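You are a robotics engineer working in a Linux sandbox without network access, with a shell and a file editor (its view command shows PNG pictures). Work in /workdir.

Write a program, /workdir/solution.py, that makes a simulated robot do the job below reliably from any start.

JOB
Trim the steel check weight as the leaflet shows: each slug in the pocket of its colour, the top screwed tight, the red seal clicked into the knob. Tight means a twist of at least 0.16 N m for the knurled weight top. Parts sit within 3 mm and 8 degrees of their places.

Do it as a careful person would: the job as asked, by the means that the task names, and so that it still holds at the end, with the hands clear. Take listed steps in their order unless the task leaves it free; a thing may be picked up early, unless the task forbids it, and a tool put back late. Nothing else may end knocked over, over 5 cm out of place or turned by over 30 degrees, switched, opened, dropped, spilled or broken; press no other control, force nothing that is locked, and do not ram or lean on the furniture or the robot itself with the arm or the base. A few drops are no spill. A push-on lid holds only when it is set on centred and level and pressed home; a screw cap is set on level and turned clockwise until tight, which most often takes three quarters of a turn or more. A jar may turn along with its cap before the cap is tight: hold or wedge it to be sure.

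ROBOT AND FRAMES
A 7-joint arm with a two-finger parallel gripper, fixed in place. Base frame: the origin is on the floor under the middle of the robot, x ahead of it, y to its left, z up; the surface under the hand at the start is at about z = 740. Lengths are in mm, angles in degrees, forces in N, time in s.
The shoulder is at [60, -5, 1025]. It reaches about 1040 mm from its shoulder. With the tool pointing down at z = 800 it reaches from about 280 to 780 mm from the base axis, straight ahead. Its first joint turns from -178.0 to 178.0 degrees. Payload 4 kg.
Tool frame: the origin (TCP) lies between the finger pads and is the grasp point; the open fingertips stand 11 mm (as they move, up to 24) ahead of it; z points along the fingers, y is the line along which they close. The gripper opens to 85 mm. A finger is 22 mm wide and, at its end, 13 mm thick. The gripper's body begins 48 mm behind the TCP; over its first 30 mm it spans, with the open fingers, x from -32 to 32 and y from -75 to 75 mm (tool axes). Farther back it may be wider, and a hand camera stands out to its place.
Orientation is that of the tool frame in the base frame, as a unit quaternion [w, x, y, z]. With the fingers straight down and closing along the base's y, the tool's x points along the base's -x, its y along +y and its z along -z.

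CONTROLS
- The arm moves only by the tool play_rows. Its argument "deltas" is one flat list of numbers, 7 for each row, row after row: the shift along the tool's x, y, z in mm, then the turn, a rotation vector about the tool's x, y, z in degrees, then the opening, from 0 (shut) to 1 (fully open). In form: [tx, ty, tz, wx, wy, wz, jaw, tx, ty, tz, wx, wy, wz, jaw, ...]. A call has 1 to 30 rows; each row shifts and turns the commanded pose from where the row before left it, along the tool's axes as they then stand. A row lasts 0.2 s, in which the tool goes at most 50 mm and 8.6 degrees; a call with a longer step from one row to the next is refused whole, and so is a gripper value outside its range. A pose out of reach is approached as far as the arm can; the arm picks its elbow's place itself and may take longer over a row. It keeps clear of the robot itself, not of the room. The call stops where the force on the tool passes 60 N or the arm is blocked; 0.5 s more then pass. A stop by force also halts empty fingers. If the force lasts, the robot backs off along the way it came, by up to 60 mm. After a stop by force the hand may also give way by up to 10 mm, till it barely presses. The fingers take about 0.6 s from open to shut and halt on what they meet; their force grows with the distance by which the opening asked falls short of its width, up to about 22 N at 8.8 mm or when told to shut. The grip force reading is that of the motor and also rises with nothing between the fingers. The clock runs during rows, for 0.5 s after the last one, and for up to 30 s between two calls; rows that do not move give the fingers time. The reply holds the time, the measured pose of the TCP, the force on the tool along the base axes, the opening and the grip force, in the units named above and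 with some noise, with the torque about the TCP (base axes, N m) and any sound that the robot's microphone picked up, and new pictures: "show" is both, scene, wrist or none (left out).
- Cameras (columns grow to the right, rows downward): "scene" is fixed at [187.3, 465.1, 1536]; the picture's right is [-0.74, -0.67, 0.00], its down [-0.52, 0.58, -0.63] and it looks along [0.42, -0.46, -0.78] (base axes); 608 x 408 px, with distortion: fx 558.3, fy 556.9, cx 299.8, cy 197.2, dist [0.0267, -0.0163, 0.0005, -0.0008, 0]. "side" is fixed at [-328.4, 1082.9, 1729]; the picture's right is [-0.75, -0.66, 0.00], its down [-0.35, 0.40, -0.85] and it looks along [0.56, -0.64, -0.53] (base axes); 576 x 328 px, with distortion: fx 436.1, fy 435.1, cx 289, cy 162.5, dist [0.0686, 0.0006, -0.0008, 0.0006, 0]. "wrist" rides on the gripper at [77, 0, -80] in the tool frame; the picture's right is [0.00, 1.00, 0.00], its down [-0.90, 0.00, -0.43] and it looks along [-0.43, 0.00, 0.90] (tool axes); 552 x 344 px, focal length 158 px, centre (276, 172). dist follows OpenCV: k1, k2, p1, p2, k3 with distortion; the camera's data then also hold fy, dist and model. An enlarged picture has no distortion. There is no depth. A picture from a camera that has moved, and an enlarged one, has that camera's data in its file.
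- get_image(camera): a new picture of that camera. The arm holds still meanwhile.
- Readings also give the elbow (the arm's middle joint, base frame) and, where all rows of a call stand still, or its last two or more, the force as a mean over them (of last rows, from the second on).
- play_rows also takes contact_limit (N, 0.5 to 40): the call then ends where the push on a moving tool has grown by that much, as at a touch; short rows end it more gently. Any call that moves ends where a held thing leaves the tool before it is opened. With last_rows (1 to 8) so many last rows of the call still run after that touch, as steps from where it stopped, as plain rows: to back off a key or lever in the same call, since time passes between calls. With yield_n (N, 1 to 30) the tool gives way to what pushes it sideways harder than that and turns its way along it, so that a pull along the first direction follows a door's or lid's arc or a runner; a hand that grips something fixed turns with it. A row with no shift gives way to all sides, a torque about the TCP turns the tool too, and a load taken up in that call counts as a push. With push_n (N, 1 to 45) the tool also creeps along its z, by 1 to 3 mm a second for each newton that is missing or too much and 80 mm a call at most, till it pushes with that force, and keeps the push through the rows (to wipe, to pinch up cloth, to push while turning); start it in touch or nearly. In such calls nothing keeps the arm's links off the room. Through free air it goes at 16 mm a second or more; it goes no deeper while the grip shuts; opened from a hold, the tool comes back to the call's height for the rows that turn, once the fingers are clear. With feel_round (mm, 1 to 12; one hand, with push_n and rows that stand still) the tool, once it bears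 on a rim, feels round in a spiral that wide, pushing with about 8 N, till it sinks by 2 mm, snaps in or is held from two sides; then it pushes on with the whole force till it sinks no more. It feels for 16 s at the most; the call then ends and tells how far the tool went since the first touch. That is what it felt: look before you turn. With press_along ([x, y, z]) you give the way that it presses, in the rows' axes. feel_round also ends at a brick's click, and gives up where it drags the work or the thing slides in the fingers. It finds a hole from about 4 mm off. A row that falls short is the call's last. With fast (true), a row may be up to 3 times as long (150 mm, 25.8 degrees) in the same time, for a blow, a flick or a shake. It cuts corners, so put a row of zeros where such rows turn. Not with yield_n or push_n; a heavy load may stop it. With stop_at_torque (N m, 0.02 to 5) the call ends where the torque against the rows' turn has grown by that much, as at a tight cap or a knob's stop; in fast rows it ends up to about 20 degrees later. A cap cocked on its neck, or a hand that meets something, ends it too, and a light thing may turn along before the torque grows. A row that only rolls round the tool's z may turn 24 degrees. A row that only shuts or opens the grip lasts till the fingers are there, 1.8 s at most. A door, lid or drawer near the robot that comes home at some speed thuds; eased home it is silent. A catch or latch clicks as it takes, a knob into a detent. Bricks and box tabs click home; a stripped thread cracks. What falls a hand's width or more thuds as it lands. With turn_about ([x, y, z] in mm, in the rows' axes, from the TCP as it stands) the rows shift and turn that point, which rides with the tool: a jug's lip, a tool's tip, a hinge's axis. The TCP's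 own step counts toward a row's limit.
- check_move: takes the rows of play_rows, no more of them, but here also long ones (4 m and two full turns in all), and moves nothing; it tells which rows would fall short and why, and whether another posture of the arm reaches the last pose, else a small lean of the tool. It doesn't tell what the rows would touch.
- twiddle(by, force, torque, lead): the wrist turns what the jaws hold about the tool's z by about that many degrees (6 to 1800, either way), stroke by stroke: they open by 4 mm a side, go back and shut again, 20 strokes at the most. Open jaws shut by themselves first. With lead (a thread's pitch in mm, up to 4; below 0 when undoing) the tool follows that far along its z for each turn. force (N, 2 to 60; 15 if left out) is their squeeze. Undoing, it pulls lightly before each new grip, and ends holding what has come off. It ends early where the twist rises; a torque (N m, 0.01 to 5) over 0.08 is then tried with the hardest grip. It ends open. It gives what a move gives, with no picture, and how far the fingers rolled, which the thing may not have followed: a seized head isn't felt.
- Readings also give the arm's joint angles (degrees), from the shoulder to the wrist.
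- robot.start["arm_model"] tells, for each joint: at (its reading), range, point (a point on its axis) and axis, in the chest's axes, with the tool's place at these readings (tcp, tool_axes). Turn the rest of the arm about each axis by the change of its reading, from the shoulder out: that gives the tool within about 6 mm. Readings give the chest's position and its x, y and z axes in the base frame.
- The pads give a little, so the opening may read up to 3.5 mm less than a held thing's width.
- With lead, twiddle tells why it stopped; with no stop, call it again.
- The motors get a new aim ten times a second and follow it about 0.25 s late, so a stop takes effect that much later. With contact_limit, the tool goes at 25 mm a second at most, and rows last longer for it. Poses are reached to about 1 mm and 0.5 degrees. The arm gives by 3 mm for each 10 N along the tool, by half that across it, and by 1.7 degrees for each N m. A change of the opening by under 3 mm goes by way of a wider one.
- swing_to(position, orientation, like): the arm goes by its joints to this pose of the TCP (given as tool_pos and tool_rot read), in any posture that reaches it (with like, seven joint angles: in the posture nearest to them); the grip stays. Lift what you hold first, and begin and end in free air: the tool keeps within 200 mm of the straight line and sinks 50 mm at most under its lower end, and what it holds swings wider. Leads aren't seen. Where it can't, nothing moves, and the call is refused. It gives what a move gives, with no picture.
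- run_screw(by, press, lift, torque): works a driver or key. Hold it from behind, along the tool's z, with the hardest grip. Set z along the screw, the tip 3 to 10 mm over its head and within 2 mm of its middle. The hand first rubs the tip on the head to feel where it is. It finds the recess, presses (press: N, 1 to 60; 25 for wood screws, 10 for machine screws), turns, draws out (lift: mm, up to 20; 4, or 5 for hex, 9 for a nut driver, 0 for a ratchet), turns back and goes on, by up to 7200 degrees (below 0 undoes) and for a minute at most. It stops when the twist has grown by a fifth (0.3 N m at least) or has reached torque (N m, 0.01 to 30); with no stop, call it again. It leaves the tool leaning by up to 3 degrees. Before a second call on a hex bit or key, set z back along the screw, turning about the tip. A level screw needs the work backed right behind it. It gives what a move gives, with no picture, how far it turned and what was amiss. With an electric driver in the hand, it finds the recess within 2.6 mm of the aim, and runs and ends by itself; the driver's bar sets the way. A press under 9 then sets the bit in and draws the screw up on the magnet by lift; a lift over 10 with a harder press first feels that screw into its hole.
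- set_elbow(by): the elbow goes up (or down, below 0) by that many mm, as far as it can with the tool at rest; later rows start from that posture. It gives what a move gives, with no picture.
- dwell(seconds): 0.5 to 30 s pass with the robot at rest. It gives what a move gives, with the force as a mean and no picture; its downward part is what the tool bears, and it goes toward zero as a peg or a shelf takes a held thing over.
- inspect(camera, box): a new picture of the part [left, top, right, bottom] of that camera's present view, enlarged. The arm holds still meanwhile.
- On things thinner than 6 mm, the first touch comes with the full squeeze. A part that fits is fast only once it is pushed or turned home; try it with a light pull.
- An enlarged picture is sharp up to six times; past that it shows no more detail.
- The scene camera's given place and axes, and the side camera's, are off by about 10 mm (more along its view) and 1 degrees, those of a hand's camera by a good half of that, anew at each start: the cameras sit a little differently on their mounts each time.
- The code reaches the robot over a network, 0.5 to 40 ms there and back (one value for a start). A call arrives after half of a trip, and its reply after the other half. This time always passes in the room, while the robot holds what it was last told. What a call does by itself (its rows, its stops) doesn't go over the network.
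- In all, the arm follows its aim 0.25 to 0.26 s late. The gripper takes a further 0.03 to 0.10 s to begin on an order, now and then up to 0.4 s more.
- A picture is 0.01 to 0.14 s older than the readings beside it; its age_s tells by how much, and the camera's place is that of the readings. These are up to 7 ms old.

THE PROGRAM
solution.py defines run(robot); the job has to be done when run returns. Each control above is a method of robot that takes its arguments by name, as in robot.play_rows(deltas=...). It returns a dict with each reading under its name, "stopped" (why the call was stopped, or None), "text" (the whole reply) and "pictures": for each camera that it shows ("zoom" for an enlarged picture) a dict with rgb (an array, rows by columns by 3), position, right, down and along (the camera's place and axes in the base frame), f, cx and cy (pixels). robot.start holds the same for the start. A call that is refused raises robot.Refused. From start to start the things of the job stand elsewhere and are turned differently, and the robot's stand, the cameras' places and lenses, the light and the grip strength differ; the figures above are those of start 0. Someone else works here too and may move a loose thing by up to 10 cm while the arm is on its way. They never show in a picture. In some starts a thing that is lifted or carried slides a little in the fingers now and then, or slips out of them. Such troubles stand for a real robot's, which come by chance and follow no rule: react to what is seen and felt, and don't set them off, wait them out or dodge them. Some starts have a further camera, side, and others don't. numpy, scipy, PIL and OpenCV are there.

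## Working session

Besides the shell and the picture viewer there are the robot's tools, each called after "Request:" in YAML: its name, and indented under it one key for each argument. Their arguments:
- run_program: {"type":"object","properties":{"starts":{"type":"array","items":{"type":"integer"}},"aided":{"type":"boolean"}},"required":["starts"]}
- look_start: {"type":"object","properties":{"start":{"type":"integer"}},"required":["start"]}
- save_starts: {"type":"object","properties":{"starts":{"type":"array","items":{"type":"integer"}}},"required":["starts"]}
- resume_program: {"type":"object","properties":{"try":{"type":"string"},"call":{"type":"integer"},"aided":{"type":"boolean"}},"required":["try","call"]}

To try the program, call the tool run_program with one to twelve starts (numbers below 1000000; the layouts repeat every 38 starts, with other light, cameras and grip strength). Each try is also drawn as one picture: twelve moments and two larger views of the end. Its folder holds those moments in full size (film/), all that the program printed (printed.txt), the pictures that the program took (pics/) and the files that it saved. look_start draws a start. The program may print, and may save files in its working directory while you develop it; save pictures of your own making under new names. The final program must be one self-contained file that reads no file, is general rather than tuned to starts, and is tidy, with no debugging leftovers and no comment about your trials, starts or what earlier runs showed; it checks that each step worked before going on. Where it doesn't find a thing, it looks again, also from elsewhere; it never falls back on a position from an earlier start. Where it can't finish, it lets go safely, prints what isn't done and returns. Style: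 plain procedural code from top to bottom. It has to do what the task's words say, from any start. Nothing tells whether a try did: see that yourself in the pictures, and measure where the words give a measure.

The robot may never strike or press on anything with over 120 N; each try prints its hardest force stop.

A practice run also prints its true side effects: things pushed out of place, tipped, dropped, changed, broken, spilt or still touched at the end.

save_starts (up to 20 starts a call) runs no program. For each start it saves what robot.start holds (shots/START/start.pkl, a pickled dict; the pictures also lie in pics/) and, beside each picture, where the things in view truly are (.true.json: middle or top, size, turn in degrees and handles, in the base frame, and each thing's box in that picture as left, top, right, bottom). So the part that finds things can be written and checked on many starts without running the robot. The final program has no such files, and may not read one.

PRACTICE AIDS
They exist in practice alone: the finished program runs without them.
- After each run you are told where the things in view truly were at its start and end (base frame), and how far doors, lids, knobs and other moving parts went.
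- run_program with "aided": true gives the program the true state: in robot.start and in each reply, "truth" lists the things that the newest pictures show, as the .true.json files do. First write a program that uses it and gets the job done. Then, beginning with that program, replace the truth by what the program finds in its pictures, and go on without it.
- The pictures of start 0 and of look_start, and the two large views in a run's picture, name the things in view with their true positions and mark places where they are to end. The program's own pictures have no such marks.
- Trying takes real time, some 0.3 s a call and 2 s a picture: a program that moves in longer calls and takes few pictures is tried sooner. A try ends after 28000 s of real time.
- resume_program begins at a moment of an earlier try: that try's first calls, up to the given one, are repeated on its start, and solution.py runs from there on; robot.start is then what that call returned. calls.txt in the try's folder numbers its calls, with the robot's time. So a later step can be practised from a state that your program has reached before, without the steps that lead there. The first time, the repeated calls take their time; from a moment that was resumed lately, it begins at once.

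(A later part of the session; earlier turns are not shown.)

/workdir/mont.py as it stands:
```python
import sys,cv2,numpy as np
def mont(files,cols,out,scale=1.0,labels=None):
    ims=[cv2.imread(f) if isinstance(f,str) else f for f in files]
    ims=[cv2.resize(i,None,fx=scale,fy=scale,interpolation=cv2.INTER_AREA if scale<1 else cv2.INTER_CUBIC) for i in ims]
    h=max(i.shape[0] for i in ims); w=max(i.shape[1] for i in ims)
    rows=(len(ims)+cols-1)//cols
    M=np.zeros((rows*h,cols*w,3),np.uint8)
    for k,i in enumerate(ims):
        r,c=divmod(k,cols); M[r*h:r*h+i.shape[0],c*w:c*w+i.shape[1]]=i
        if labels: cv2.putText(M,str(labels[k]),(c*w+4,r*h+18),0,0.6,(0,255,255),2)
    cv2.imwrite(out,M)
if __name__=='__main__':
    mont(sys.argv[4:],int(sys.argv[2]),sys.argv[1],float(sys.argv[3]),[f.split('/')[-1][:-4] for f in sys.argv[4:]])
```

```bash
cd /workdir && cat src/d_body.py src/e_parts.py
```

```text
# ---------------------------------------------------------------- the body and the camera's mount

def spot_pockets(picture, middle, half):
    """The four coloured rings within half of a point, roughly, or None."""
    grid = plane_grid(middle, half, 1.0)
    colours = tints(sample(picture, picture["rgb"], grid))
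    steps = np.arange(-20, 21)
    circle = (abs(np.hypot(*np.meshgrid(steps, steps)) - POCKET_CIRCLE) < 1.5).astype(np.uint8)
    ringness, pattern = {}, 1.0
    for name, radius in SLUG_RADIUS.items():
        contrasts = []
        for way in level(np.arange(12) * 30.0):
            on, outside, inside = (cv2.warpAffine(colours[name], np.column_stack([np.eye(2), -way[:2] * (radius + out)]),
                                                  grid.shape[:2]) for out in (RING_OFFSET, 4.7, -1.8))
            contrasts.append(on - np.maximum(outside, inside))
        ringness[name] = np.sort(contrasts, axis=0)[2:8].mean(0)
        pattern = pattern * np.maximum(cv2.dilate(ringness[name], circle), 1e-4)
    best = np.unravel_index(pattern.argmax(), pattern.shape)
    if pattern[best] ** 0.25 < 0.025:
        return None
    near = abs(np.linalg.norm(grid - grid[best], axis=-1) - POCKET_CIRCLE) < 2.5
    pockets = {name: grid[near][ringness[name][near].argmax()] for name in SLUG_RADIUS}
    centre = np.mean(list(pockets.values()), axis=0)
    if any(abs(np.linalg.norm(pocket - centre) - POCKET_CIRCLE) > 3 for pocket in pockets.values()):
        return None
    return pockets


def fit_ring(picture, name, middle):
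    """The exact middle of a pocket's coloured ring near a point, or None."""
    colour = tints(picture["rgb"])[name]
    ways = level(np.arange(72) * 5.0)
    for span in (3.0, 1.5):
        radii = SLUG_RADIUS[name] + RING_OFFSET + np.arange(-span, span + 0.01, 0.05)
        profiles = sample(picture, colour, middle + ways[:, None] * radii[:, None])
        peak = profiles.max(1)
        floor = np.maximum(profiles[:, 0], profiles[:, -1])
        seen = peak - floor > 0.1
        if seen.sum() < 36:
            return None
        weight = np.maximum(profiles - (peak + floor)[:, None] / 2, 0)[seen]
        found = middle + ways[seen] * ((weight * radii).sum(1) / weight.sum(1))[:, None]
        fit = least_squares(lambda c: np.hypot(*(found[:, :2] - c[:2]).T) - c[2], [*middle[:2], radii.mean()],
                            loss="cauchy", f_scale=0.1)
        middle = np.array([*fit.x[:2], middle[2]])
    return middle if abs(fit.x[2] - radii.mean()) < 0.8 and np.median(abs(fit.fun)) < 0.15 else None


def find_knob_hole(picture, guess, half):
    """The middle of the hole in the knob, within half of a point and at its height, or None."""
    shade = np.log(cv2.GaussianBlur(picture["rgb"], (0, 0), 0.7).mean(-1) + 10).astype(np.float32)
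    grid = plane_grid(guess, half, 0.15)
    steps = [sample(picture, shade, grid + way * (KNOB_HOLE_RADIUS + 0.3))
             - sample(picture, shade, grid + way * (KNOB_HOLE_RADIUS - 0.3)) for way in CIRCLE]
    edge = np.tanh(np.abs(steps) / 0.4).mean(0)
    return grid[edge > 0.97 * edge.max()].mean(0) if edge.max() > 0.45 else None


def calibrate(pockets):
    """See the rings from several sides; solve for their places and for the camera's mount and colour cast."""
    centre = np.mean(list(pockets.values()), axis=0)
    ahead = outward(centre)
    sightings, steel = [], []
    for turn, lean, distance, back, aside in ((0, 15, 170, 30, 110), (0, 15, 170, 30, -110), (-55, 25, 80, 20, 0),
                                              (-110, 0, 65, 20, 0), (0, 5, 50, 80, 0), (110, 0, 65, 20, 0),
                                              (55, 25, 80, 20, 0), (0, 0, 50, 20, 0)):
        pose = backed(hand_pose(centre - back * level(ahead) + aside * level(ahead + 90), ahead + turn, lean), distance)
        if joints_for(pose) is None:
            continue
        travel(pose)
        picture = close_up(centre, 50)
        rough = spot_pockets(picture, centre, 55)
        for index, name in enumerate(rough or ()):
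            ring = fit_ring(picture, name, rough[name])
            if ring is not None:
                sightings.append((picture, index, project(picture, ring)))
        if rough:
            steel += list(sample(picture, picture["rgb"], plane_grid(np.mean(list(rough.values()), 0), 4, 1)).reshape(-1, 3))
    if len(sightings) < 18:
        raise Trouble("the pockets could not be seen from enough sides")

    def misses(unknown):
        result = []
        for picture, index, pixel in sightings:
            eye, axes = placed(picture, unknown[:6])
            seen = on_plane(dict(picture, eye=eye, axes=axes), pixel, unknown[8])
            result += list((seen - unknown[6:9] - POCKET_CIRCLE * level(unknown[9 + index]))[:2])
        return np.concatenate([result, 0.01 * unknown[:3], 0.1 * unknown[3:6]])

    guess = [*arm["mount"], *centre, *[heading_of(pocket - centre) for pocket in pockets.values()]]
    fit = least_squares(misses, guess, loss="soft_l1", f_scale=0.3)
    if np.median(abs(fit.fun)) > 0.4:
        raise Trouble("the views of the pockets do not agree")
    arm["mount"] = fit.x[:6]
    steel = np.array([colour for colour in steel if 20 < colour.min() and colour.max() < 240])
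    if len(steel):
        arm["balance"] = np.median(steel.mean(1, keepdims=True) / steel, axis=0)
    return {name: fit.x[6:9] + POCKET_CIRCLE * level(angle) for name, angle in zip(pockets, fit.x[9:])}


def keep_body(pockets):
    """Note where the body stands, with all that has been fitted to it."""
    foot = np.mean(list(pockets.values()), axis=0) - BODY_HEIGHT * UP
    bench.update(pockets=pockets, table=foot[2])
    bench["parts"]["body"] = upright("body", foot)


def find_body():
    """Look round for the body, beginning where the scene camera points, and measure it."""
    scene = arm["robot"].start["pictures"]["scene"]
    ahead = heading_of(scene["position"] + scene["along"] * (TABLE_GUESS - scene["position"][2]) / scene["along"][2])
    for turn, radius in ((0, 520), (0, 440), (25, 560), (-25, 560), (60, 520), (-60, 520)):
        pose = hand_pose(radius * level(ahead + turn) + (TABLE_GUESS + 340) * UP, ahead + turn, 15)
        if joints_for(pose) is None:
            continue
        swing(pose)
        picture = panorama()
        pockets = spot_pockets(picture, np.array([*picture["eye"][:2], TABLE_GUESS + BODY_HEIGHT]), 400)
        if pockets:
            keep_body(pockets)
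            try:
                keep_body(calibrate(pockets))
                return
            except Trouble as trouble:
                print("Looking for the body again:", trouble)
                travel(within_reach(np.array([*arm["pose"][:2], TABLE_GUESS + 330, *arm["pose"][3:]])))
    raise Trouble("the weight's body was not found")


# ---------------------------------------------------------------- finding the loose parts

def length_of(name):
    return SHAPES[name][-1][1]


def middle_of(part):
    return part["foot"] + part["axis"] * length_of(part["name"]) / 2


def upright(name, foot):
    return {"name": name, "foot": np.array(foot, float), "axis": UP}


def resting(name, place, floor, tilt, heading):
    """A part that stands (tilt 0), lies (90) or stands on its head (180) over a place."""
    axis = UP * np.cos(np.radians(tilt)) + level(heading) * np.sin(np.radians(tilt))
    height = max(radius for _, _, radius in SHAPES[name]) if tilt == 90 else length_of(name) / 2
    return {"name": name, "foot": [*place[:2], floor + height] - axis * length_of(name) / 2, "axis": axis, "floor": floor}


def basis(part):
    """Two directions across a part and its axis, as rows."""
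    x, y, z = part["axis"]
    side = np.arctan2(y, x)
    return np.array([[z * np.cos(side), z * np.sin(side), -np.hypot(x, y)], [-np.sin(side), np.cos(side), 0], [x, y, z]])


@lru_cache(maxsize=None)
def rims(name, hidden, grow):
    """For each cylinder of a part, four circles that span it, in the part's own axes."""
    clouds = []
    for start, end, radius in SHAPES[name]:
        start, end, radius = max(start, hidden) - grow, end + grow, radius + grow
        circles = (start, radius - 1), (start + 1, radius), (end - 1, radius), (end, radius - 1)
        clouds.append(np.concatenate([CIRCLE * across + UP * along for along, across in circles]))
    return np.array(clouds)


def outlines(part, grow=0.0):
    """The points that span each cylinder of a part, less the length that is hidden at its foot."""
    mirroring = part["name"] == "top" and part["axis"][2] > 0.9 and grow < 1  # the skirt's wall looks like the table
    return list(part["foot"] + rims(part["name"], 28 if mirroring else part.get("hidden", 0), grow) @ basis(part))


def cover(picture, clouds):
    """The window of the picture where these convex bodies show, and how much of each pixel they cover."""
    pixels = [np.clip(project(picture, cloud), -9999, 9999) for cloud in clouds]
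    size = np.array(picture["rgb"].shape[1::-1])
    low = np.clip(np.concatenate(pixels).min(0).astype(int) - 2, 0, size - 1)
    high = np.clip(np.concatenate(pixels).max(0).astype(int) + 3, low + 1, size)
    mask = np.zeros((high - low)[::-1], np.uint8)
    for points in pixels:
        cv2.fillConvexPoly(mask, cv2.convexHull(np.int32((points - low) * 16)), 255, cv2.LINE_AA, 4)
    return np.s_[low[1]:high[1], low[0]:high[0]], mask / np.float32(255)


def total(picture, layer, clouds):
    """The sum of a layer over what these bodies cover, and the area of that."""
    window, mask = cover(picture, clouds)
    return float((mask * layer[window]).sum()), float(mask.sum())


def with_clues(picture):
    """Add layers that tell, from -1 to 1, how much each pixel looks like each material and part."""
    tint = tints(cv2.GaussianBlur(picture["rgb"], (0, 0), 0.8))
    orange = np.where(picture["rgb"][..., 0] > 245, np.maximum(tint["orange"], 0.2), tint["orange"])
    unlike_wood = np.maximum(tint["yellow"] - 1.4 * orange - 0.03, tint["yellow"] + tint["orange"] - 0.62)
    brass = np.minimum(tint["yellow"] - 0.13, unlike_wood) / 0.06
    table = (tint["green"] - 0.45 * bench["green"]) / (0.3 * bench["green"])
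    layers = {"brass": brass, "table": table, "blue": (tint["blue"] - 0.14) / 0.06,
              "red": np.minimum(tint["red"] - 0.24, 0.16 - tint["yellow"]) / 0.06,
              "green": np.minimum((tint["green"] - bench["green"] - 0.05) / 0.05, -brass),
              "steel": np.minimum(-table, (0.14 - np.max([tint[name] for name in SLUG_RADIUS], 0)) / 0.04)}
    layers = {name: np.clip(layer, -1, 1).astype(np.float32) for name, layer in layers.items()}

    # What the fitted parts, the leaflets and the fingers cover is no evidence for a loose part.
    fitted = {name: outlines(bench["parts"][name], 1.0) for name in bench["fitted"]}
    sheets = [[corners] for corners in bench["leaflets"]]
    fingers = [[corners] for corners in finger_corners()]
    for names, things in ((["steel"], [*fitted.values(), *sheets, *fingers]),
                          (["brass", "red", "green", "blue"], [fitted[name] for name in fitted if name in SLUG_RADIUS] + sheets)):
        for window, mask in (cover(picture, clouds) for clouds in things):
            for name in names:
                layers[name][window] = np.minimum(layers[name][window], 1 - mask)

    lit = np.clip((tint["light"] / np.median(tint["light"]) - 0.9) / 0.3, -1, 1)
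    layers["yellow"] = np.minimum(layers["brass"], 0.5 * lit)
    layers["colour"] = np.max([layers[name] for name in ("brass", "red", "green", "blue")], 0)
    for name in SLUG_RADIUS:
        either = cv2.morphologyEx(np.maximum(layers["brass"], layers[name]), cv2.MORPH_CLOSE, np.ones((3, 3)))
        stray = 0 if name == "yellow" else 1.5 * np.maximum(layers[name], 0)
        layers[name, "wall"], layers[name, "end"] = either - stray, stray + 0.5 * layers[name]
    layers["seal", "wall"], layers["top", "wall"] = layers["red"], layers["steel"]
    return {**picture, **layers}


def agreement(picture, part):
    """The evidence in the picture for a part in this pose, and the area that it covers."""
    name = part["name"]
    evidence, area = total(picture, picture[name, "wall"], outlines(part))
    if name in SLUG_RADIUS and (picture["eye"] - part["foot"]) @ part["axis"] > length_of(name):
        paint = part["foot"] + (CIRCLE * (SLUG_RADIUS[name] - 1.2) + UP * length_of(name)) @ basis(part)
        evidence += total(picture, picture[name, "end"], [paint])[0]
    return evidence, area


def likeness(picture, part):
    """About 1 where the part fills its outline, with bare table round it."""
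    evidence, area = agreement(picture, part)
    window, wide = cover(picture, outlines(part, 4.0))
    own = np.zeros(picture["table"].shape, np.float32)
    inner, mask = cover(picture, outlines(part, 0.3))
    own[inner] = mask
    border = np.maximum(wide - own[window], 0)
    more = np.maximum(picture["steel" if part["name"] == "top" else "colour"][window], 0)
    bare = np.maximum(picture["table"][window], 0)
    return evidence / (area + 20) - float((border * (more + 0.25 * (1 - bare))).sum() / (border.sum() + 1))


def best_fit(picture, make, steps, tolerance):
    """Vary the numbers that make() turns into a part, from zero on, till it agrees best with the picture."""
    simplex = np.vstack([np.zeros(len(steps)), np.diag(steps)])
    fit = minimize(lambda values: -agreement(picture, make(values))[0], simplex[0], method="Nelder-Mead",
                   options={"initial_simplex": simplex, "xatol": tolerance, "fatol": np.inf, "maxfev": 200})
    return make(fit.x)


def refit(picture, part, step, tolerance):
    """Shift a resting part, and turn it if it lies, to where the picture shows it."""
    place, heading = middle_of(part)[:2], heading_of(part["axis"])
    tilt = 90 - 90 * round(part["axis"][2])
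    return best_fit(picture, lambda v: resting(part["name"], place + v[:2], part["floor"], tilt, heading + 4 * v[2:].sum()),
                    [step] * (3 if tilt == 90 else 2), tolerance)


def floors_behind(picture, pixel):
    """The heights of the surfaces on which a part that shows at this pixel may rest."""
    floors = [bench["table"]]
    for name in ("body", "top"):
        if name in bench["fitted"]:
            foot = bench["parts"][name]["foot"]
            floors += [foot[2] + end for _, end, radius in SHAPES[name]
                       if np.linalg.norm((on_plane(picture, pixel, foot[2] + end + 7) - foot)[:2]) < radius + 2]
    around = on_plane(picture, pixel, bench["table"] + RACK_HEIGHT) + 19 * CIRCLE[None]
    wooden = sample(picture, np.maximum(np.maximum(picture["table"], picture["steel"]), picture["colour"]), around) < 0
    return floors + [bench["table"] + RACK_HEIGHT] * int(wooden.mean() > 0.5)


def blobs(picture, layer, middle, half, size, count):
    """The pixels of the most marked patches of about this size in a layer, within half of a point."""
    pitch = size / 5
    grid = plane_grid(middle, half, pitch)
    marked = np.maximum(sample(picture, layer, grid), 0)
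    response = cv2.GaussianBlur(marked, (0, 0), 4) - cv2.GaussianBlur(marked, (0, 0), 12)
    peaks = (response == cv2.dilate(response, np.ones((11, 11)))) & (response > 0.2)
    peaks &= np.linalg.norm(grid - middle, axis=-1) < half
    return project(picture, grid[peaks][np.argsort(-response[peaks])[:count]])


def candidates(picture, names, middle, half):
    """Poses of these parts that the picture may show within half of a point, as (likeness, part)."""
    small, big = [name for name in names if name != "top"], [name for name in names if name == "top"]
    seeds = [(small, pixel) for pixel in blobs(picture, picture["colour"], middle, half, 6, 16) if small]
    seeds += [(big, pixel) for pixel in blobs(picture, picture["steel"], middle, half, 22, 6) if big]
    found = []
    for group, pixel in seeds:
        for name, floor in product(group, floors_behind(picture, pixel)):
            place = on_plane(picture, pixel, floor + SHAPES[name][-1][2])
            lying = max((resting(name, place, floor, 90, heading) for heading in range(0, 360, 30)),
                        key=lambda part: agreement(picture, part)[0])
            place = on_plane(picture, pixel, floor + length_of(name) / 2)
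            for tilt, guess in ((0, resting(name, place, floor, 0, 0)), (90, lying)):
                part = refit(picture, guess, 4.0, 0.8)
                for flip in (0, 180) if likeness(picture, part) > 0.15 else ():
                    heading = heading_of(part["axis"]) + flip
                    guess = resting(name, middle_of(part), floor, tilt or flip, heading)
                    fitted = refit(picture, guess, 1.0, 0.08)
                    unusual = 0.04 * (tilt or flip) / 90 + 0.04 * (floor != bench["table"])
                    found.append((likeness(picture, fitted) - unusual, fitted))
    return sorted(found, key=lambda entry: -entry[0])


def recognise(picture, names, middle, half, least):
    """Give each part the patch that is most like it, and each patch to one part at the most."""
    parts = {}
    for score, part in candidates(picture, names, middle, half):
        size = total(picture, picture["table"], outlines(part))[1]
        shared = [size + total(picture, picture["table"], outlines(other))[1]
                  - total(picture, picture["table"], outlines(part) + outlines(other))[1] for other in parts.values()]
        mistaken = any(name == part["name"] and np.linalg.norm(middle_of(part) - place) < 12
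                       for name, place in bench["mistaken"])
        if score > least and part["name"] not in parts and max(shared, default=0) < 0.3 * size and not mistaken:
            parts[part["name"]] = dict(part, likeness=score)
    return parts
```

```bash
cd /workdir && cat src/f_room.py dev/trace.py dev/lib.py
```

```text
# ---------------------------------------------------------------- keeping clear of things

def hand_boxes(opening, held=None):
    """The hand as boxes (lowest corner, highest corner) in the tool's axes, each mirrored in y; fingers first."""
    half, tip = opening / 2, tip_reach(opening)
    boxes = [[(-11, half, tip - 38), (11, half + 13, tip)], [(-15, half, -45), (15, half + 30, tip - 35)],
             [(-15, 0, -100), (15, 75, -28)], [(-20, 0, -80), (20, 50, -20)], [(-36, 0, -130), (36, 45, -48)],
             [(-55, 0, -120), (-30, 20, -75)], [(30, 0, -115), (98, 16, -72)], [(30, 0, -175), (80, 46, -115)],
             [(-48, 0, -360), (48, 48, -130)]]
    if held:
        points = np.concatenate(outlines(held, 1.0))
        boxes.append([points.min(0) * [1, 0, 1], points.max(0)])
    return np.array(boxes, float)


def finger_corners():
    """The corners of the boxes of both fingers where they stand now."""
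    return [arm["at"] + (np.array(list(product(*box.T))) * [1, side, 1]) @ arm["axes"].T
            for box in hand_boxes(arm["width"])[:2] for side in (1, -1)]


def lowest(pose, boxes):
    """The height of the lowest corner of each box."""
    return pose[2] + (boxes * frame(pose)[2]).min(1).sum(1)


def gap(pose, boxes, points):
    """The distance from the boxes to the nearest of these points, up to 25 mm."""
    local = (points - pose[:3]) @ frame(pose)
    local[:, 1] = abs(local[:, 1])
    near = local[((local > boxes[:, 0].min(0) - 25) & (local < boxes[:, 1].max(0) + 25)).all(1)][:, None]
    outside = np.maximum(np.maximum(boxes[:, 0] - near, near - boxes[:, 1]), 0)
    return float(np.sqrt((outside ** 2).sum(-1).min(initial=625.0)))


@lru_cache(maxsize=None)
def own_surface(name):
    """Points all over a part, in its own axes."""
    points = []
    for start, end, radius in SHAPES[name]:
        pitch = 2.0 if radius < 20 else 3.0
        circles = [(along, radius) for along in np.arange(start, end, 2 * pitch)]
        for along, across in circles + list(product((start, end), np.arange(radius, 0, -pitch))):
            points.append(level(np.linspace(0, 360, int(2 * np.pi * across / pitch) + 2)) * across + UP * along)
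    return np.concatenate(points)


def surface(part):
    return part["foot"] + own_surface(part["name"]) @ basis(part)


def obstacles(without=None):
    """Points on the known parts and on the leaflets."""
    clouds = [surface(part) for name, part in bench["parts"].items() if name != without]
    for corners in bench["leaflets"]:
        for low, high in ((0, 1), (2, 1)):
            clouds.append(np.linspace(*np.linspace(corners[low::3], corners[high::3], 26).swapaxes(0, 1), 36).reshape(-1, 3))
    return np.concatenate(clouds)


def find_leaflets(picture):
    """The corners of the tent-shaped leaflets behind the body, found by their long front edges."""
    body = bench["parts"]["body"]["foot"]
    depths, sides = np.arange(90, 520, 4.0), np.arange(-900, 901, 4.0)
    runs = {}
    for heading in outward(body) + np.arange(-75, 76, 1.5):
        grid = body + depths[:, None, None] * level(heading) + sides[:, None] * level(heading + 90)
        bare, paper = (sample(picture, picture[name], grid) > 0 for name in ("table", "steel"))
        edge = bare[:-20] & paper[2:-18] & paper[10:-10] & paper[20:]
        runs[heading] = cv2.blur(edge.astype(np.float32), (int(LEAFLET_WIDTH / 4), 1))
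    heading = max(runs, key=lambda heading: runs[heading][:, abs(sides) < 250].max())
    leaflets = []
    for stretch in (abs(sides) < 250, sides > 400, sides < -400):
        nearby = [other for other in runs if abs(other - heading) < 12]
        facing = max(nearby, key=lambda other: runs[other][:, stretch].max())
        run = runs[facing] * stretch
        depth, side = np.unravel_index(run.argmax(), run.shape)
        if run.max() > 0.35:
            front = body + (depths[depth] + 2) * level(facing) + sides[side] * level(facing + 90)
            leaflets.append(np.array([front + end * LEAFLET_WIDTH * level(facing + 90) + back * LEAFLET_DEPTH * level(facing)
                                      + rise * LEAFLET_HEIGHT * UP
                                      for end in (-0.505, 0.505) for back, rise in ((0, 0), (0.5, 1), (1, 0))]))
    return leaflets


def chart(picture):
    """Note where the table is bare and where it holds something unknown."""
    known = np.zeros(picture["table"].shape, np.float32)
    things = [outlines(part, 6.0) for part in bench["parts"].values()]
    for clouds in things + [[corners] for corners in finger_corners() + bench["leaflets"]]:
        window, mask = cover(picture, clouds)
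        known[window] = np.maximum(known[window], mask)
    table = sample(picture, cv2.GaussianBlur(picture["table"], (0, 0), 1.5) + 2, bench["cells"]) - 2
    hidden = sample(picture, known, bench["cells"]) > 0.5
    bench["bare"] |= table > -0.4
    bench["littered"] = (bench["littered"] | (table > -1.5)) & ~bench["bare"] & ~hidden


def litter_cost(poses, boxes):
    """How near the hand comes to unknown things on the table, which are taken to be low."""
    cells = bench["cells"][bench["littered"] & (np.linalg.norm(bench["cells"] - poses[0][:3], axis=-1) < 170)]
    return sum(weight * max(6 - min(gap(pose, boxes, cells + height * UP) for pose in poses), 0)
               for height, weight in ((RACK_HEIGHT - 1, 4.0), (32, 1.0)))


def within_reach(pose):
    """The pose itself, or the nearest one on the line to the shoulder that the arm can reach."""
    for pull in (0, 15, 30, 50, -30, 80, -60, 120, 170, -110, 230, 300):
        nearer = shifted(pose, -pull * level(outward(pose)))
        if joints_for(nearer) is not None:
            return nearer
    return pose


def route(goal):
    """The lowest way up, across and down to a pose that keeps clear of everything known, or None."""
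    start, points = arm["pose"], obstacles()
    boxes = hand_boxes(arm["held"]["width"] if arm["held"] else max(arm["opening"], arm["width"]), arm["held"])
    headroom = bench["table"] + (40 if arm["held"] else 62)

    def clear(poses, margin, floor):
        return all(joints_for(pose) is not None and lowest(pose, boxes).min() > floor
                   and gap(pose, boxes, points) >= margin for pose in poses)

    for height, upright_too in product(min(start[2], goal[2]) + np.array([0, 15, 30, 50, 75, 100, 130, 170, 220, 280, 340]),
                                       (False, True)):
        above = [np.array([*end[:2], max(end[2], height), *end[3:]]) for end in (start, goal)]
        corners = [within_reach(pose) if pose[2] > end[2] else pose for pose, end in zip(above, (start, goal))]
        if upright_too:
            middle = (corners[0] + corners[1]) / 2
            corners.insert(1, within_reach(hand_pose(np.array([*middle[:2], max(middle[2], height)]), middle[3], 8)))
        across = [pose for ends in zip(corners, corners[1:]) for pose in between(*ends, 12, 6)]
        legs = [(start, corners[0]), (goal, corners[-1])]
        if clear([corners[0], *across], 14, headroom) and all(
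                clear(between(end, corner, 10, 6), min(gap(end, boxes, points) - 1, 5), 0) for end, corner in legs):
            return corners
    return None


def travel(goal):
    """Go to a pose by a clear way."""
    corners = route(goal)
    if corners is None:
        raise Trouble("no clear way for the hand was found")
    ends = [arm["pose"], *corners, goal]
    poses = []
    for start, end in zip(ends, ends[1:]):
        if abs(end - start).max() > 0.01:
            poses += [*between(start, end, 22 if arm["held"] else 32, 8), end]
    stopped = play(poses) or move(goal)
    if stopped:
        raise Trouble(stopped)


# ---------------------------------------------------------------- looking for the parts

def still_loose():
    return [name for name in LOOSE if name not in bench["fitted"] and name != (arm["held"] or {}).get("name")]


def survey(back, aside):
    """Look over the table from high above, this far behind the body and to the left of it."""
    body = bench["parts"]["body"]["foot"]
    ahead = outward(body)
    point = body - back * level(ahead) + aside * level(ahead + 90) + 310 * UP
    travel(within_reach(hand_pose(point, ahead, 20)))
    picture = panorama()
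    if "cells" not in bench:
        bench["green"] = np.percentile(sample(picture, tints(picture["rgb"])["green"], plane_grid(body, 200, 4)), 70)
        bench["leaflets"] = find_leaflets(with_clues(picture))
        bench["cells"] = plane_grid(body, WORK_RADIUS + 60, 4)
        bench["bare"], bench["littered"] = np.zeros((2, *bench["cells"].shape[:2]), bool)
    picture = with_clues(picture)
    found = recognise(picture, still_loose(), body + 14 * UP, WORK_RADIUS, 0.35)
    for name, part in found.items():
        if part["likeness"] > min(bench["parts"].get(name, {}).get("likeness", 0), 0.7):
            bench["parts"][name] = part
    chart(picture)


def search(name):
    """Look from one place after another till a part shows clearly; else take the best of what showed."""
    for back, aside in ((110, 0), (110, 210), (110, -210), (250, 0), (20, 330), (20, -330), (0, 0)):
        try:
            survey(back, aside)
        except Trouble as trouble:
            print("One view of the table was left out:", trouble)
        if bench["parts"].get(name, {}).get("likeness", 0) > 0.6:
            break
    if name not in bench["parts"]:
        raise Trouble(f"the {label(name)} was not found")
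    return bench["parts"][name]


def examine(part):
    """Look closely at the place of a part; return whether it is still about there."""
    name, middle = part["name"], middle_of(part)
    picture = with_clues(close_up(middle, 72 if name == "top" else 48))
    kin = [other for other in still_loose() if (other == "top") == (name == "top")]
    found = recognise(picture, kin, middle, 70, 0.4)
    bench["parts"].pop(name)
    bench["parts"].update({other: seen for other, seen in found.items() if other == name or seen["likeness"] > 0.7})
    if name not in found:
        bench["mistaken"].append((name, middle))
    return name in found




# ======== dev tracing
import builtins, time as _time, pickle, traceback
_log=open('log.txt','w')
np.set_printoptions(precision=1,suppress=True,linewidth=200)
def log(*a):
    builtins.print('[%5.1f c%d]'%(arm['reply']['clock'] if 'reply' in arm else 0,_S['calls']),*a,file=_log); _log.flush()
def print(*a):
    log('>>',*a); builtins.print(*a)
FULL={n:n+' tipped slug' for n in SLUG_RADIUS}; FULL.update(top='knurled weight top',seal='red seal',body='check weight body')
_S=dict(calls=0,truth={},data=[])
class Spy:
    def __init__(s,r): s.r=r; s.start=r.start; s.Refused=r.Refused
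    def __getattr__(s,k):
        f=getattr(s.r,k)
        def g(**a):
            _S['calls']+=1
            rep=f(**a)
            if rep.get('truth') and k=='inspect': _S['truth']={t['name']:t for t in rep['truth']}
            if rep.get('stopped') or rep.get('heard'): log('   stop:',(rep.get('stopped') or '')[:70],rep.get('heard'),rep['tool_pos'],rep['wrist_force'],rep['moment'])
            return rep
        return g
def vs(p):
    t=_S['truth'].get(FULL[p['name']])
    s='%s mid %s ax %s q %.2f'%(p['name'],middle_of(p),np.round(p['axis'],2).tolist(),p.get('likeness',0))
    return s+(' err %s tilt %s'%(middle_of(p)-t['centre'],t['tilt']) if t else '')
def _wrap(name,after):
    f=globals()[name]
    def g(*a,**k):
        t=_time.process_time(); r=f(*a,**k); after(a,r,_time.process_time()-t); return r
    globals()[name]=g
def _keep(kind,pic,**k):
    _S['data'].append(dict(kind=kind,pic={k:v for k,v in pic.items() if k in('rgb','eye','axes','f','cx','cy')},truth=_S['truth'],
        arm={k:v for k,v in arm.items() if k not in('robot','reply')},bench=pickle.loads(pickle.dumps({k:v for k,v in bench.items() if k not in('cells','bare','littered')})),calls=_S['calls'],**k))
_wrap('calibrate',lambda a,r,t:log('calib',np.round(arm['mount'],2).tolist(),np.mean(list(r.values()),0),np.round(arm['balance'],2).tolist()))
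_wrap('find_leaflets',lambda a,r,t:log('leaflets',[c.mean(0) for c in r],'green %.3f'%bench['green']))
_wrap('with_clues',lambda a,r,t:_keep('clues',a[0]))
_wrap('recognise',lambda a,r,t:[log('  see',vs(p)) for p in r.values()]+[log('  cpu %.1f'%t) if t>3 else 0])
_wrap('pick_up',lambda a,r,t:log('picked',a[0],arm['pose'],'held',arm['held']['foot'],'w',arm['width'],'cpu %.1f'%t))
_wrap('choose_approach',lambda a,r,t:log('  approach',None if r is None else np.array(r)))
_wrap('check_hold',lambda a,r,t:log('  hold',arm['held']['foot'],'%.1f'%righting_lean(arm['held']['axis']),vs(in_hand())))
_wrap('see_mouth',lambda a,r,t:log('  mouth',np.round(r-mouth_of(a[0]),2).tolist()))
_wrap('feel_to',lambda a,r,t:log('  feel',r,arm['at']-a[0][:3],*(['foot',in_hand()['foot']-mouth_of(arm['held']['name'])] if arm['held'] else [])))
_wrap('set_down',lambda a,r,t:log('set down',arm['pose'],'cpu %.1f'%t))
_wrap('proud_by',lambda a,r,t:log('  proud',a[0],r))
_wrap('press',lambda a,r,t:log('  press',a[1],'%.1f'%(r[0]-a[0][2]),r[1]))
_wrap('twist_now',lambda a,r,t:log('  twist %.3f'%r,arm['pose']))
_wrap('route',lambda a,r,t:log('  NO ROUTE',arm['pose'],a[0]) if r is None else None)
_run=run
def run(robot):
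    try: _run(Spy(robot))
    except Exception: log(traceback.format_exc()); builtins.print('CRASH')
    log('end'); pickle.dump((_S['data'],dict(bench)),open('log.pkl','wb'))
import glob,pickle,sys,os
import numpy as np, cv2
os.chdir('/workdir')
for f in sorted(glob.glob('/workdir/src/[a-z]_*.py')): exec(compile(open(f).read(),f,'exec'),globals())
sys.path.insert(0,'/workdir')
from mont import mont
from dev.vis import load
np.set_printoptions(precision=2,suppress=True,linewidth=200)
FULL={n:n+' tipped slug' for n in SLUG_RADIUS}; FULL.update(top='knurled weight top',seal='red seal')
def bgr(a): return np.clip(a,0,255).astype(np.uint8)[...,::-1].copy()
def gains_of(folder,centre):
    px=[]
    for f in sorted(glob.glob(folder+'/pics/*zoom.png'))[6:12]:
        p=calibrated(load(f)); px.append(sample(p,p['rgb'],plane_grid(centre,4,1)).reshape(-1,3))
    px=np.concatenate(px); px=px[px.max(1)<240]
    return np.median(px.mean(1,keepdims=True)/px,0)
arm['balance']=np.ones(3)
```

```bash
cd /workdir && cat src/g_job.py
```

```text
# ---------------------------------------------------------------- picking up and setting down

def righting_lean(axis):
    """The lean at which a part stands upright that has this axis in the tool's axes; 180 if there is none."""
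    return 180.0 if abs(axis[1]) > 0.5 else np.degrees(np.arctan2(axis[0], -axis[2]))


def mouth_of(name):
    """The middle of the opening that a part goes into, or onto."""
    if name in SLUG_RADIUS:
        return bench["pockets"][name]
    return bench["parts"]["body"]["foot"] + UP * (BODY_HEIGHT if name == "top" else KNOB_HEIGHT)


def least_lean(name):
    """How far the hand has to lean to bring a part over its seat."""
    point = mouth_of(name) + UP * (length_of(name) + 45)
    return next((lean for lean in range(0, 30, 5) if joints_for(hand_pose(point, outward(point), lean))), 30)


def grips(part):
    """Ways to take hold of a part, as (effort, pose, width)."""
    name, axis = part["name"], part["axis"]
    start, end, radius = SHAPES[name][0 if name == "top" and axis[2] < -0.5 else -1]
    depth = GRIP_DEPTH[name] / 2
    if abs(axis[2]) < 0.5:
        ways = product(heading_of(axis) + np.arange(0, 360, 90), (-30, -20, -10, 0, 10, 20, 40, 50, 60))
        along = end - 7
    else:
        ways = product(range(0, 360, 15), (-30, -20, -10, 0, 5, 10, 15, 20, 30, 40, 50, 60))
        along = end - depth if axis[2] > 0 else start + depth
    wanted = least_lean(name)
    for (heading, lean), aside in product(ways, (0, -6, 6)):
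        pose = hand_pose(middle_of(part), heading, lean)
        axes = frame(pose)
        endwise = abs(axes[:, 1] @ axis) > 0.5
        width = length_of(name) if endwise else 2 * radius
        hold = middle_of(part) if endwise else part["foot"] + along * axis
        pose[:3] = hold - axes @ [aside, 0, tip_reach(width) - depth]
        pose[2] += max(part["floor"] + 2.5 - lowest(pose, hand_boxes(width)[:1])[0], 0)
        spare = righting_lean(axes.T @ axis) - wanted
        effort = (28 if endwise else 0.25 * abs(spare)) + (6 if wanted and spare < -1 else 0) + 0.7 * abs(aside)
        yield effort + abs(pose[3] - outward(pose)) / 50 + min(abs(pose - arm["pose"])[3:].sum() / 10, 1.5), pose, width


def choose_grip(part):
    """The easiest grip that is within reach and has room, as (cost, pose, width), or None."""
    points, own = obstacles(without=part["name"]), surface(part)
    best = None
    for effort, pose, width in sorted(grips(part), key=lambda grip: grip[0]):
        if best and effort > best[0]:
            break
        poses = [pose, backed(pose, 15), backed(pose, STANDOFF), shifted(pose, 15 * UP), shifted(pose, 35 * UP)]
        boxes = hand_boxes(width + JAW_PLAY)
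        if any(joints_for(other) is None for other in poses) or lowest(pose, boxes[1:]).min() < bench["table"] + 10:
            continue
        room = min(gap(other, boxes, points) for other in poses)
        if room < 1.5 or gap(pose, boxes, own) < 1.5:
            continue
        cost = effort + max(12 - room, 0) ** 2 / 5 + litter_cost(poses[:2], boxes)
        if best is None or cost < best[0]:
            best = cost, pose, width
    return best


def pick_up(name):
    """Go to a part, make sure that it stays put, grip it and lift it."""
    looks = 0
    for _ in range(12):
        part = bench["parts"].get(name) or search(name)
        grip = choose_grip(part)
        if grip is None:
            raise Trouble(f"the fingers have no room or reach for the {label(name)}")
        _, pose, width = grip
        ready = backed(pose, STANDOFF)
        if looks >= 2 and abs(ready - arm["pose"]).max() < 3:
            break
        arm["opening"] = min(width + JAW_PLAY, FULL_OPENING)
        travel(ready) if abs(ready - arm["pose"]).max() > 5 else settle(ready, 1.0)
        looks = looks + 1 if examine(part) else 0
    else:
        raise Trouble(f"the {label(name)} did not show steadily at one place")
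    settle(backed(pose, GRIP_DEPTH[name] + 12), 0.8)
    blocked = feel_to(pose, 4) and np.linalg.norm(arm["at"] - pose[:3]) > 3
    if not blocked:
        set_jaws(0)
    del bench["parts"][name]
    if blocked or abs(arm["width"] - width) > 3:
        report = "the fingers met something" if blocked else f"the fingers shut to {arm['width']:.0f} mm"
        let_go(width)
        raise Trouble(f"{report} at the {label(name)}")
    foot, axis = arm["axes"].T @ (part["foot"] - arm["at"]), arm["axes"].T @ part["axis"]
    axis = unit(axis * ([0, 1, 0] if abs(axis[1]) > 0.5 else [1, 0, 1]))
    foot[1] = -axis[1] * length_of(name) / 2
    arm["held"] = {"name": name, "foot": foot, "axis": axis, "width": width}
    bench["mistaken"].clear()
    move(shifted(pose, 35 * UP))


def in_hand():
    """The held part in the base frame."""
    held = arm["held"]
    return {"name": held["name"], "foot": arm["at"] + arm["axes"] @ held["foot"], "axis": arm["axes"] @ held["axis"]}


def holding_at(foot, heading, lean):
    """The hand pose that puts the held part's foot at a point."""
    pose = hand_pose(foot, heading, lean)
    return shifted(pose, -frame(pose) @ arm["held"]["foot"])


def let_go(width, play=JAW_PLAY):
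    """Open the fingers a little wider than this and draw them back."""
    arm["held"] = None
    set_jaws(width + play)
    move(within_reach(backed(arm["pose"], STANDOFF)), step=12)


def free_spots():
    """Places on the table with room all round, the handiest first."""
    cells = bench["cells"]
    room = 4 * cv2.distanceTransform(bench["bare"].astype(np.uint8), cv2.DIST_L2, 5)
    for name, part in bench["parts"].items():
        room = np.minimum(room, np.linalg.norm((cells - middle_of(part))[..., :2], axis=-1) - SHAPES[name][0][2] - 10)
    merit = (np.minimum(room, 75) - 0.15 * abs(np.linalg.norm(cells[..., :2], axis=-1) - 610)
             - 0.08 * np.linalg.norm(cells - arm["at"], axis=-1))
    merit[room < SHAPES[arm["held"]["name"]][0][2] + 20] = -np.inf
    spots = []
    while len(spots) < 10 and np.isfinite(merit.max()):
        spots.append(cells[np.unravel_index(merit.argmax(), merit.shape)])
        merit[np.linalg.norm(cells - spots[-1], axis=-1) < 55] = -np.inf
    return spots


def set_down():
    """Put the held part on a free spot, upright if the grip allows, else lying so that it is easy to right."""
    held, points = arm["held"], obstacles()
    name, righting = held["name"], righting_lean(held["axis"])
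    boxes = hand_boxes(held["width"] + JAW_PLAY)
    leans = [0.0] if righting == 180 else [wrap(righting - tilt) for tilt in (0, 90, -90, 180)]
    options = []
    for (rank, spot), lean in product(enumerate(free_spots()), [lean for lean in leans if -52 < lean < 63]):
        fitting = []
        for turn in range(-150, 151, 30):
            axis = frame(hand_pose(spot, outward(spot) + turn, lean)) @ held["axis"]
            part = resting(name, spot, bench["table"], 90 - 90 * round(axis[2]), heading_of(axis))
            pose = holding_at(part["foot"], outward(spot) + turn, lean)
            poses = [pose, shifted(pose, 40 * UP), backed(pose, STANDOFF)]
            if lowest(pose, boxes[1:]).min() > bench["table"] + 10 and all(
                    joints_for(other) is not None and gap(other, boxes, points) > 10 for other in poses):
                fitting.append((litter_cost(poses[:1], boxes) + abs(turn) / 60 + rank, pose, part))
        options += fitting if fitting and abs(fitting[0][2]["axis"][2]) < 0.5 else sorted(fitting, key=lambda o: o[0])[:1]
    best = None
    for cost, pose, part in sorted(options, key=lambda option: option[0]):
        if best and cost + 0.15 * np.degrees(np.arccos(part["axis"][2])) > best[0]:
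            continue
        grip = choose_grip(part)
        if grip and (best is None or cost + grip[0] < best[0]):
            best = cost + grip[0], pose, part
    if best is None:
        raise Trouble(f"no free spot for the {label(name)} was found")
    _, pose, part = best
    travel(shifted(pose, 40 * UP))
    feel_to(shifted(pose, -6 * UP), 4)
    bench["parts"][name] = part
    let_go(held["width"])


# ---------------------------------------------------------------- fitting the parts

def choose_approach():
    """The heading and lean with which the held part goes deepest into its seat, and that depth, or None."""
    held, points = arm["held"], obstacles()
    name, lean, mouth = held["name"], righting_lean(held["axis"]), mouth_of(held["name"])
    if not -33 < lean < (52 if name == "top" else 33):
        return None
    boxes = hand_boxes(held["width"] + 6)
    options = []
    for turn in range(-150, 151, 10):
        pose = holding_at(mouth, outward(mouth) + turn, lean)
        way = [staging(pose), shifted(pose, 20 * UP), pose]
        if any(joints_for(other) is None or gap(other, boxes, points) < 4 for other in way):
            continue
        depth = 0.0
        while depth < SEAT_DEPTH[name] and gap(shifted(pose, -(depth + 0.5) * UP), boxes, points) > 1.0:
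            depth += 0.5
        if depth >= (SEAT_DEPTH[name] if name == "top" else 3.5):
            options.append((min(depth, 10) - abs(turn) / 40, pose[3], lean, depth))
    return max(options)[1:] if options else None


def staging(pose):
    """From the pose at a seat's mouth, the one short of it where the camera sees both seat and part."""
    return shifted(pose, 28 * UP - 70 * level(pose[3]))


def check_hold():
    """See whether the held part has slid or tipped in the fingers, and correct its pose there."""
    held, part = arm["held"], in_hand()
    name, hinge = held["name"], arm["axes"][:, 1]
    head = part["foot"] + part["axis"] * length_of(name)
    if name == "top":
        picture = close_up(head, 24)
        hole = find_knob_hole(picture, head, 9)
        if hole is None:
            raise Trouble("the top does not hang straight in the fingers")
        ray = hole - picture["eye"]
        seen = dict(part, foot=part["foot"] + UP * ray[2] * ((head - hole)[:2] @ ray[:2]) / (ray[:2] @ ray[:2]))
    else:
        picture = with_clues(close_up(middle_of(part), 30))
        pivot = head - part["axis"] * GRIP_DEPTH[name] / 2

        def slid(values):
            turn = turned(hinge * 2 * values[1:].sum())
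            return dict(part, foot=pivot + turn @ (part["foot"] - pivot) - UP * values[0], axis=turn @ part["axis"])

        seen = best_fit(picture, slid, [1.5] if name == "seal" else [1.5, 1.5], 0.05)
        evidence, area = agreement(picture, seen)
        if evidence < 0.35 * area:
            raise Trouble(f"the {label(name)} does not show in the fingers as it was gripped")
        if evidence < agreement(picture, part)[0] + 0.04 * area:
            return
    held.update(foot=arm["axes"].T @ (seen["foot"] - arm["at"]), axis=arm["axes"].T @ seen["axis"])


def see_mouth(name):
    """Measure where the seat of a part is now."""
    mouth = mouth_of(name)
    if name == "top":
        return mouth
    picture = close_up(mouth, 26)
    seen = find_knob_hole(picture, mouth, 6) if name == "seal" else fit_ring(picture, name, mouth)
    if seen is None:
        raise Trouble(f"the seat of the {label(name)} does not show where it was")
    return seen


def insert():
    """Set the held part into its seat and let it go; return False if the grip does not allow that."""
    name = arm["held"]["name"]
    for aside in (0.0, 0.0, 1.5, -1.5, 0.0, 3.0, -3.0):
        approach = choose_approach()
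        if approach is None:
            return False
        travel(staging(holding_at(mouth_of(name), *approach[:2])))
        check_hold()
        mouth, approach = see_mouth(name), choose_approach()
        if approach is None:
            return False
        heading, lean, depth = approach
        pose = holding_at(mouth + aside * level(heading), heading, lean)
        if abs(heading - arm["pose"][3]) > 1:
            travel(staging(pose))
        move(shifted(pose, 20 * UP))
        settle(shifted(pose, 5 * UP), 0.6)
        touched = feel_to(shifted(pose, -(depth + (4 if name == "top" else 0)) * UP), 6 if name == "top" else 4)
        sunk = mouth[2] - in_hand()["foot"][2]
        if not touched or sunk > (4.0 if name == "top" else 2.7):
            let_go(arm["held"]["width"], 12 if name == "top" else 6)
            return True
        move(shifted(pose, 20 * UP), step=10)
        move(staging(pose))
    raise Trouble(f"the {label(name)} would not go into its seat")


def press(point, force):
    """Press down near a point with the shut fingertips; return the height of what they met and any sound."""
    boxes = hand_boxes(0)
    poses = [hand_pose(point, outward(point), lean) for lean in (0, 3, 6, 10)]
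    poses = [backed(pose, tip_reach(0)) for pose in poses]
    pose = next((pose for pose in poses if joints_for(shifted(pose, 12 * UP)) is not None), poses[-1])
    arm["opening"] = 0.0
    travel(within_reach(shifted(pose, 30 * UP)))
    settle(shifted(pose, 10 * UP), 1.0)
    touched = feel_to(shifted(pose, -(4 + 0.4 * force) * UP), force)
    heard = arm["reply"].get("heard") or ""
    height = arm["at"][2] - (pose[2] - point[2]) if touched else -np.inf
    move(within_reach(shifted(pose, 35 * UP)), step=12)
    return height, heard


def proud_by(name):
    """How far a slug stands higher than when seated in its pocket, or None if it does not show there."""
    pocket = bench["pockets"][name]
    travel(within_reach(backed(hand_pose(pocket - 15 * level(outward(pocket)), outward(pocket), 0), 75)))
    picture = with_clues(close_up(pocket + 10 * UP, 30))
    trials = [(*agreement(picture, dict(upright(name, pocket - sunk * UP), hidden=sunk)), SEAT_DEPTH[name] - sunk)
              for sunk in np.arange(0, SEAT_DEPTH[name] + 2.1, 0.5)]
    evidence, area, proud = max(trials)
    return proud if evidence > 0.55 * area else None


def fit_slug(name):
    """Check that a slug that was set into its pocket has gone down to the bottom; help it if not."""
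    for _ in range(3):
        proud = proud_by(name)
        if proud is None:
            raise Trouble(f"the {label(name)} does not show in its pocket")
        bench["parts"][name] = upright(name, bench["pockets"][name] + (proud - SEAT_DEPTH[name]) * UP)
        if proud <= 2:
            bench["parts"][name] = upright(name, bench["pockets"][name] - SEAT_DEPTH[name] * UP)
            return
        press(bench["parts"][name]["foot"] + length_of(name) * UP, 6)
    raise Trouble(f"the {label(name)} stands {proud:.0f} mm too high in its pocket")


def twist_now():
    """The clockwise twist that the hand exerts, as a mean of a few readings."""
    return -np.mean([note(arm["robot"].dwell(seconds=0.5))["moment"][2] for _ in range(4)])


def screw_top():
    """Turn the top clockwise by its knob, stroke by stroke, till the measured twist shows it tight."""
    body, width = bench["parts"]["body"]["foot"], 2 * SHAPES["top"][-1][2]
    foot = body + (BODY_HEIGHT - SEAT_DEPTH["top"]) * UP
    bench["parts"]["top"] = upright("top", foot)
    turns = 0.0
    for stroke in range(8):
        knob = foot + (length_of("top") - min(turns, 3.5) * THREAD_PITCH) * UP
        pose = hand_pose(knob + (tip_reach(width) - GRIP_DEPTH["top"]) * UP, outward(knob) + 150, 0)
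        arm["opening"] = width + 14
        if stroke == 0:
            travel(within_reach(shifted(pose, 40 * UP)))
            settle(within_reach(shifted(pose, 17 * UP)), 1.0)
            if feel_to(pose, 4):
                raise Trouble("the fingers met something beside the knob")
        else:
            move(pose, turn=20)
        settle(pose, 0.5)
        set_jaws(0)
        if abs(arm["width"] - width) > 3:
            raise Trouble(f"the fingers shut to {arm['width']:.0f} mm at the knob")
        end = np.array([*arm["pose"][:3], pose[3] - 285, 0])
        stopped = play(between(arm["pose"], end, 25, 10), push_n=4, stop_at_torque=TWIST - 0.06)
        turns += (pose[3] - arm["pose"][3]) / 360
        twist = twist_now() if stopped else 0.0
        for _ in range(14 if stopped else 0):
            if twist > TWIST:
                let_go(width, 14)
                return twist, turns
            play([arm["pose"] - [0, 0, 0, 1.5, 0]])
            twist = twist_now()
        set_jaws(width + 14)
    raise Trouble("the top turns on without getting tight")


def fit_top():
    """Screw the top on and check by touch that it has gone all the way down."""
    twist, turns = screw_top()
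    knob = mouth_of("seal")
    bench["parts"]["top"] = upright("top", knob - length_of("top") * UP)
    height, _ = press(knob, 4)
    if abs(height - knob[2]) > 2.5:
        raise Trouble(f"after {turns:.1f} turns the top is tight {height - knob[2]:.1f} mm off its place")
    print(f"The top was screwed on by {turns:.1f} turns, to {twist:.2f} N m.")


def fit_seal():
    """Press the seal into the knob till it clicks."""
    seal = upright("seal", mouth_of("seal") - SEAT_DEPTH["seal"] * UP)
    head = seal["foot"] + length_of("seal") * UP
    bench["parts"]["seal"] = seal
    for force in (18, 26, 36):
        height, heard = press(head, force)
        if "snap" in heard or "click" in heard:
            return
    raise Trouble(f"the seal did not click; its head is {height - head[2]:.1f} mm off its place")


def fit(name):
    """Bring one part to its seat, with new grips where needed, and fasten it."""
    for _ in range(6):
        pick_up(name)
        if insert():
            break
        set_down()
    else:
        raise Trouble(f"no fit grip on the {label(name)} was got")
    fit_slug(name) if name in SLUG_RADIUS else fit_top() if name == "top" else fit_seal()


def make_safe():
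    """Put down what the hand holds, open it and draw it back."""
    if arm["held"]:
        set_down()
    elif arm["opening"] == 0 and arm["width"] > 3:
        let_go(arm["width"])


def run(robot):
    arm.clear()
    bench.clear()
    arm.update(robot=robot, opening=FULL_OPENING, held=None)
    bench.update(parts={}, fitted=["body"], leaflets=[], mistaken=[])
    note(robot.start)
    learn_arm(robot.start)
    learn_camera(robot.start)
    try:
        find_body()
        for name in LOOSE:
            for _ in range(6):
                try:
                    fit(name)
                    bench["fitted"].append(name)
                    break
                except Trouble as trouble:
                    print(f"Trying the {label(name)} again:", trouble)
                    make_safe()
            else:
                raise Trouble(f"the {label(name)} could not be fitted")
        travel(within_reach(hand_pose(mouth_of("seal") + 130 * UP, outward(mouth_of("seal")), 10)))
        print("Done: the slugs are in their pockets, the top is tight and the seal has clicked in.")
    except (Trouble, robot.Refused) as trouble:
        print("Stopped:", trouble)
        print("Not done:", ", ".join(label(name) for name in LOOSE if name not in bench["fitted"]))
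```

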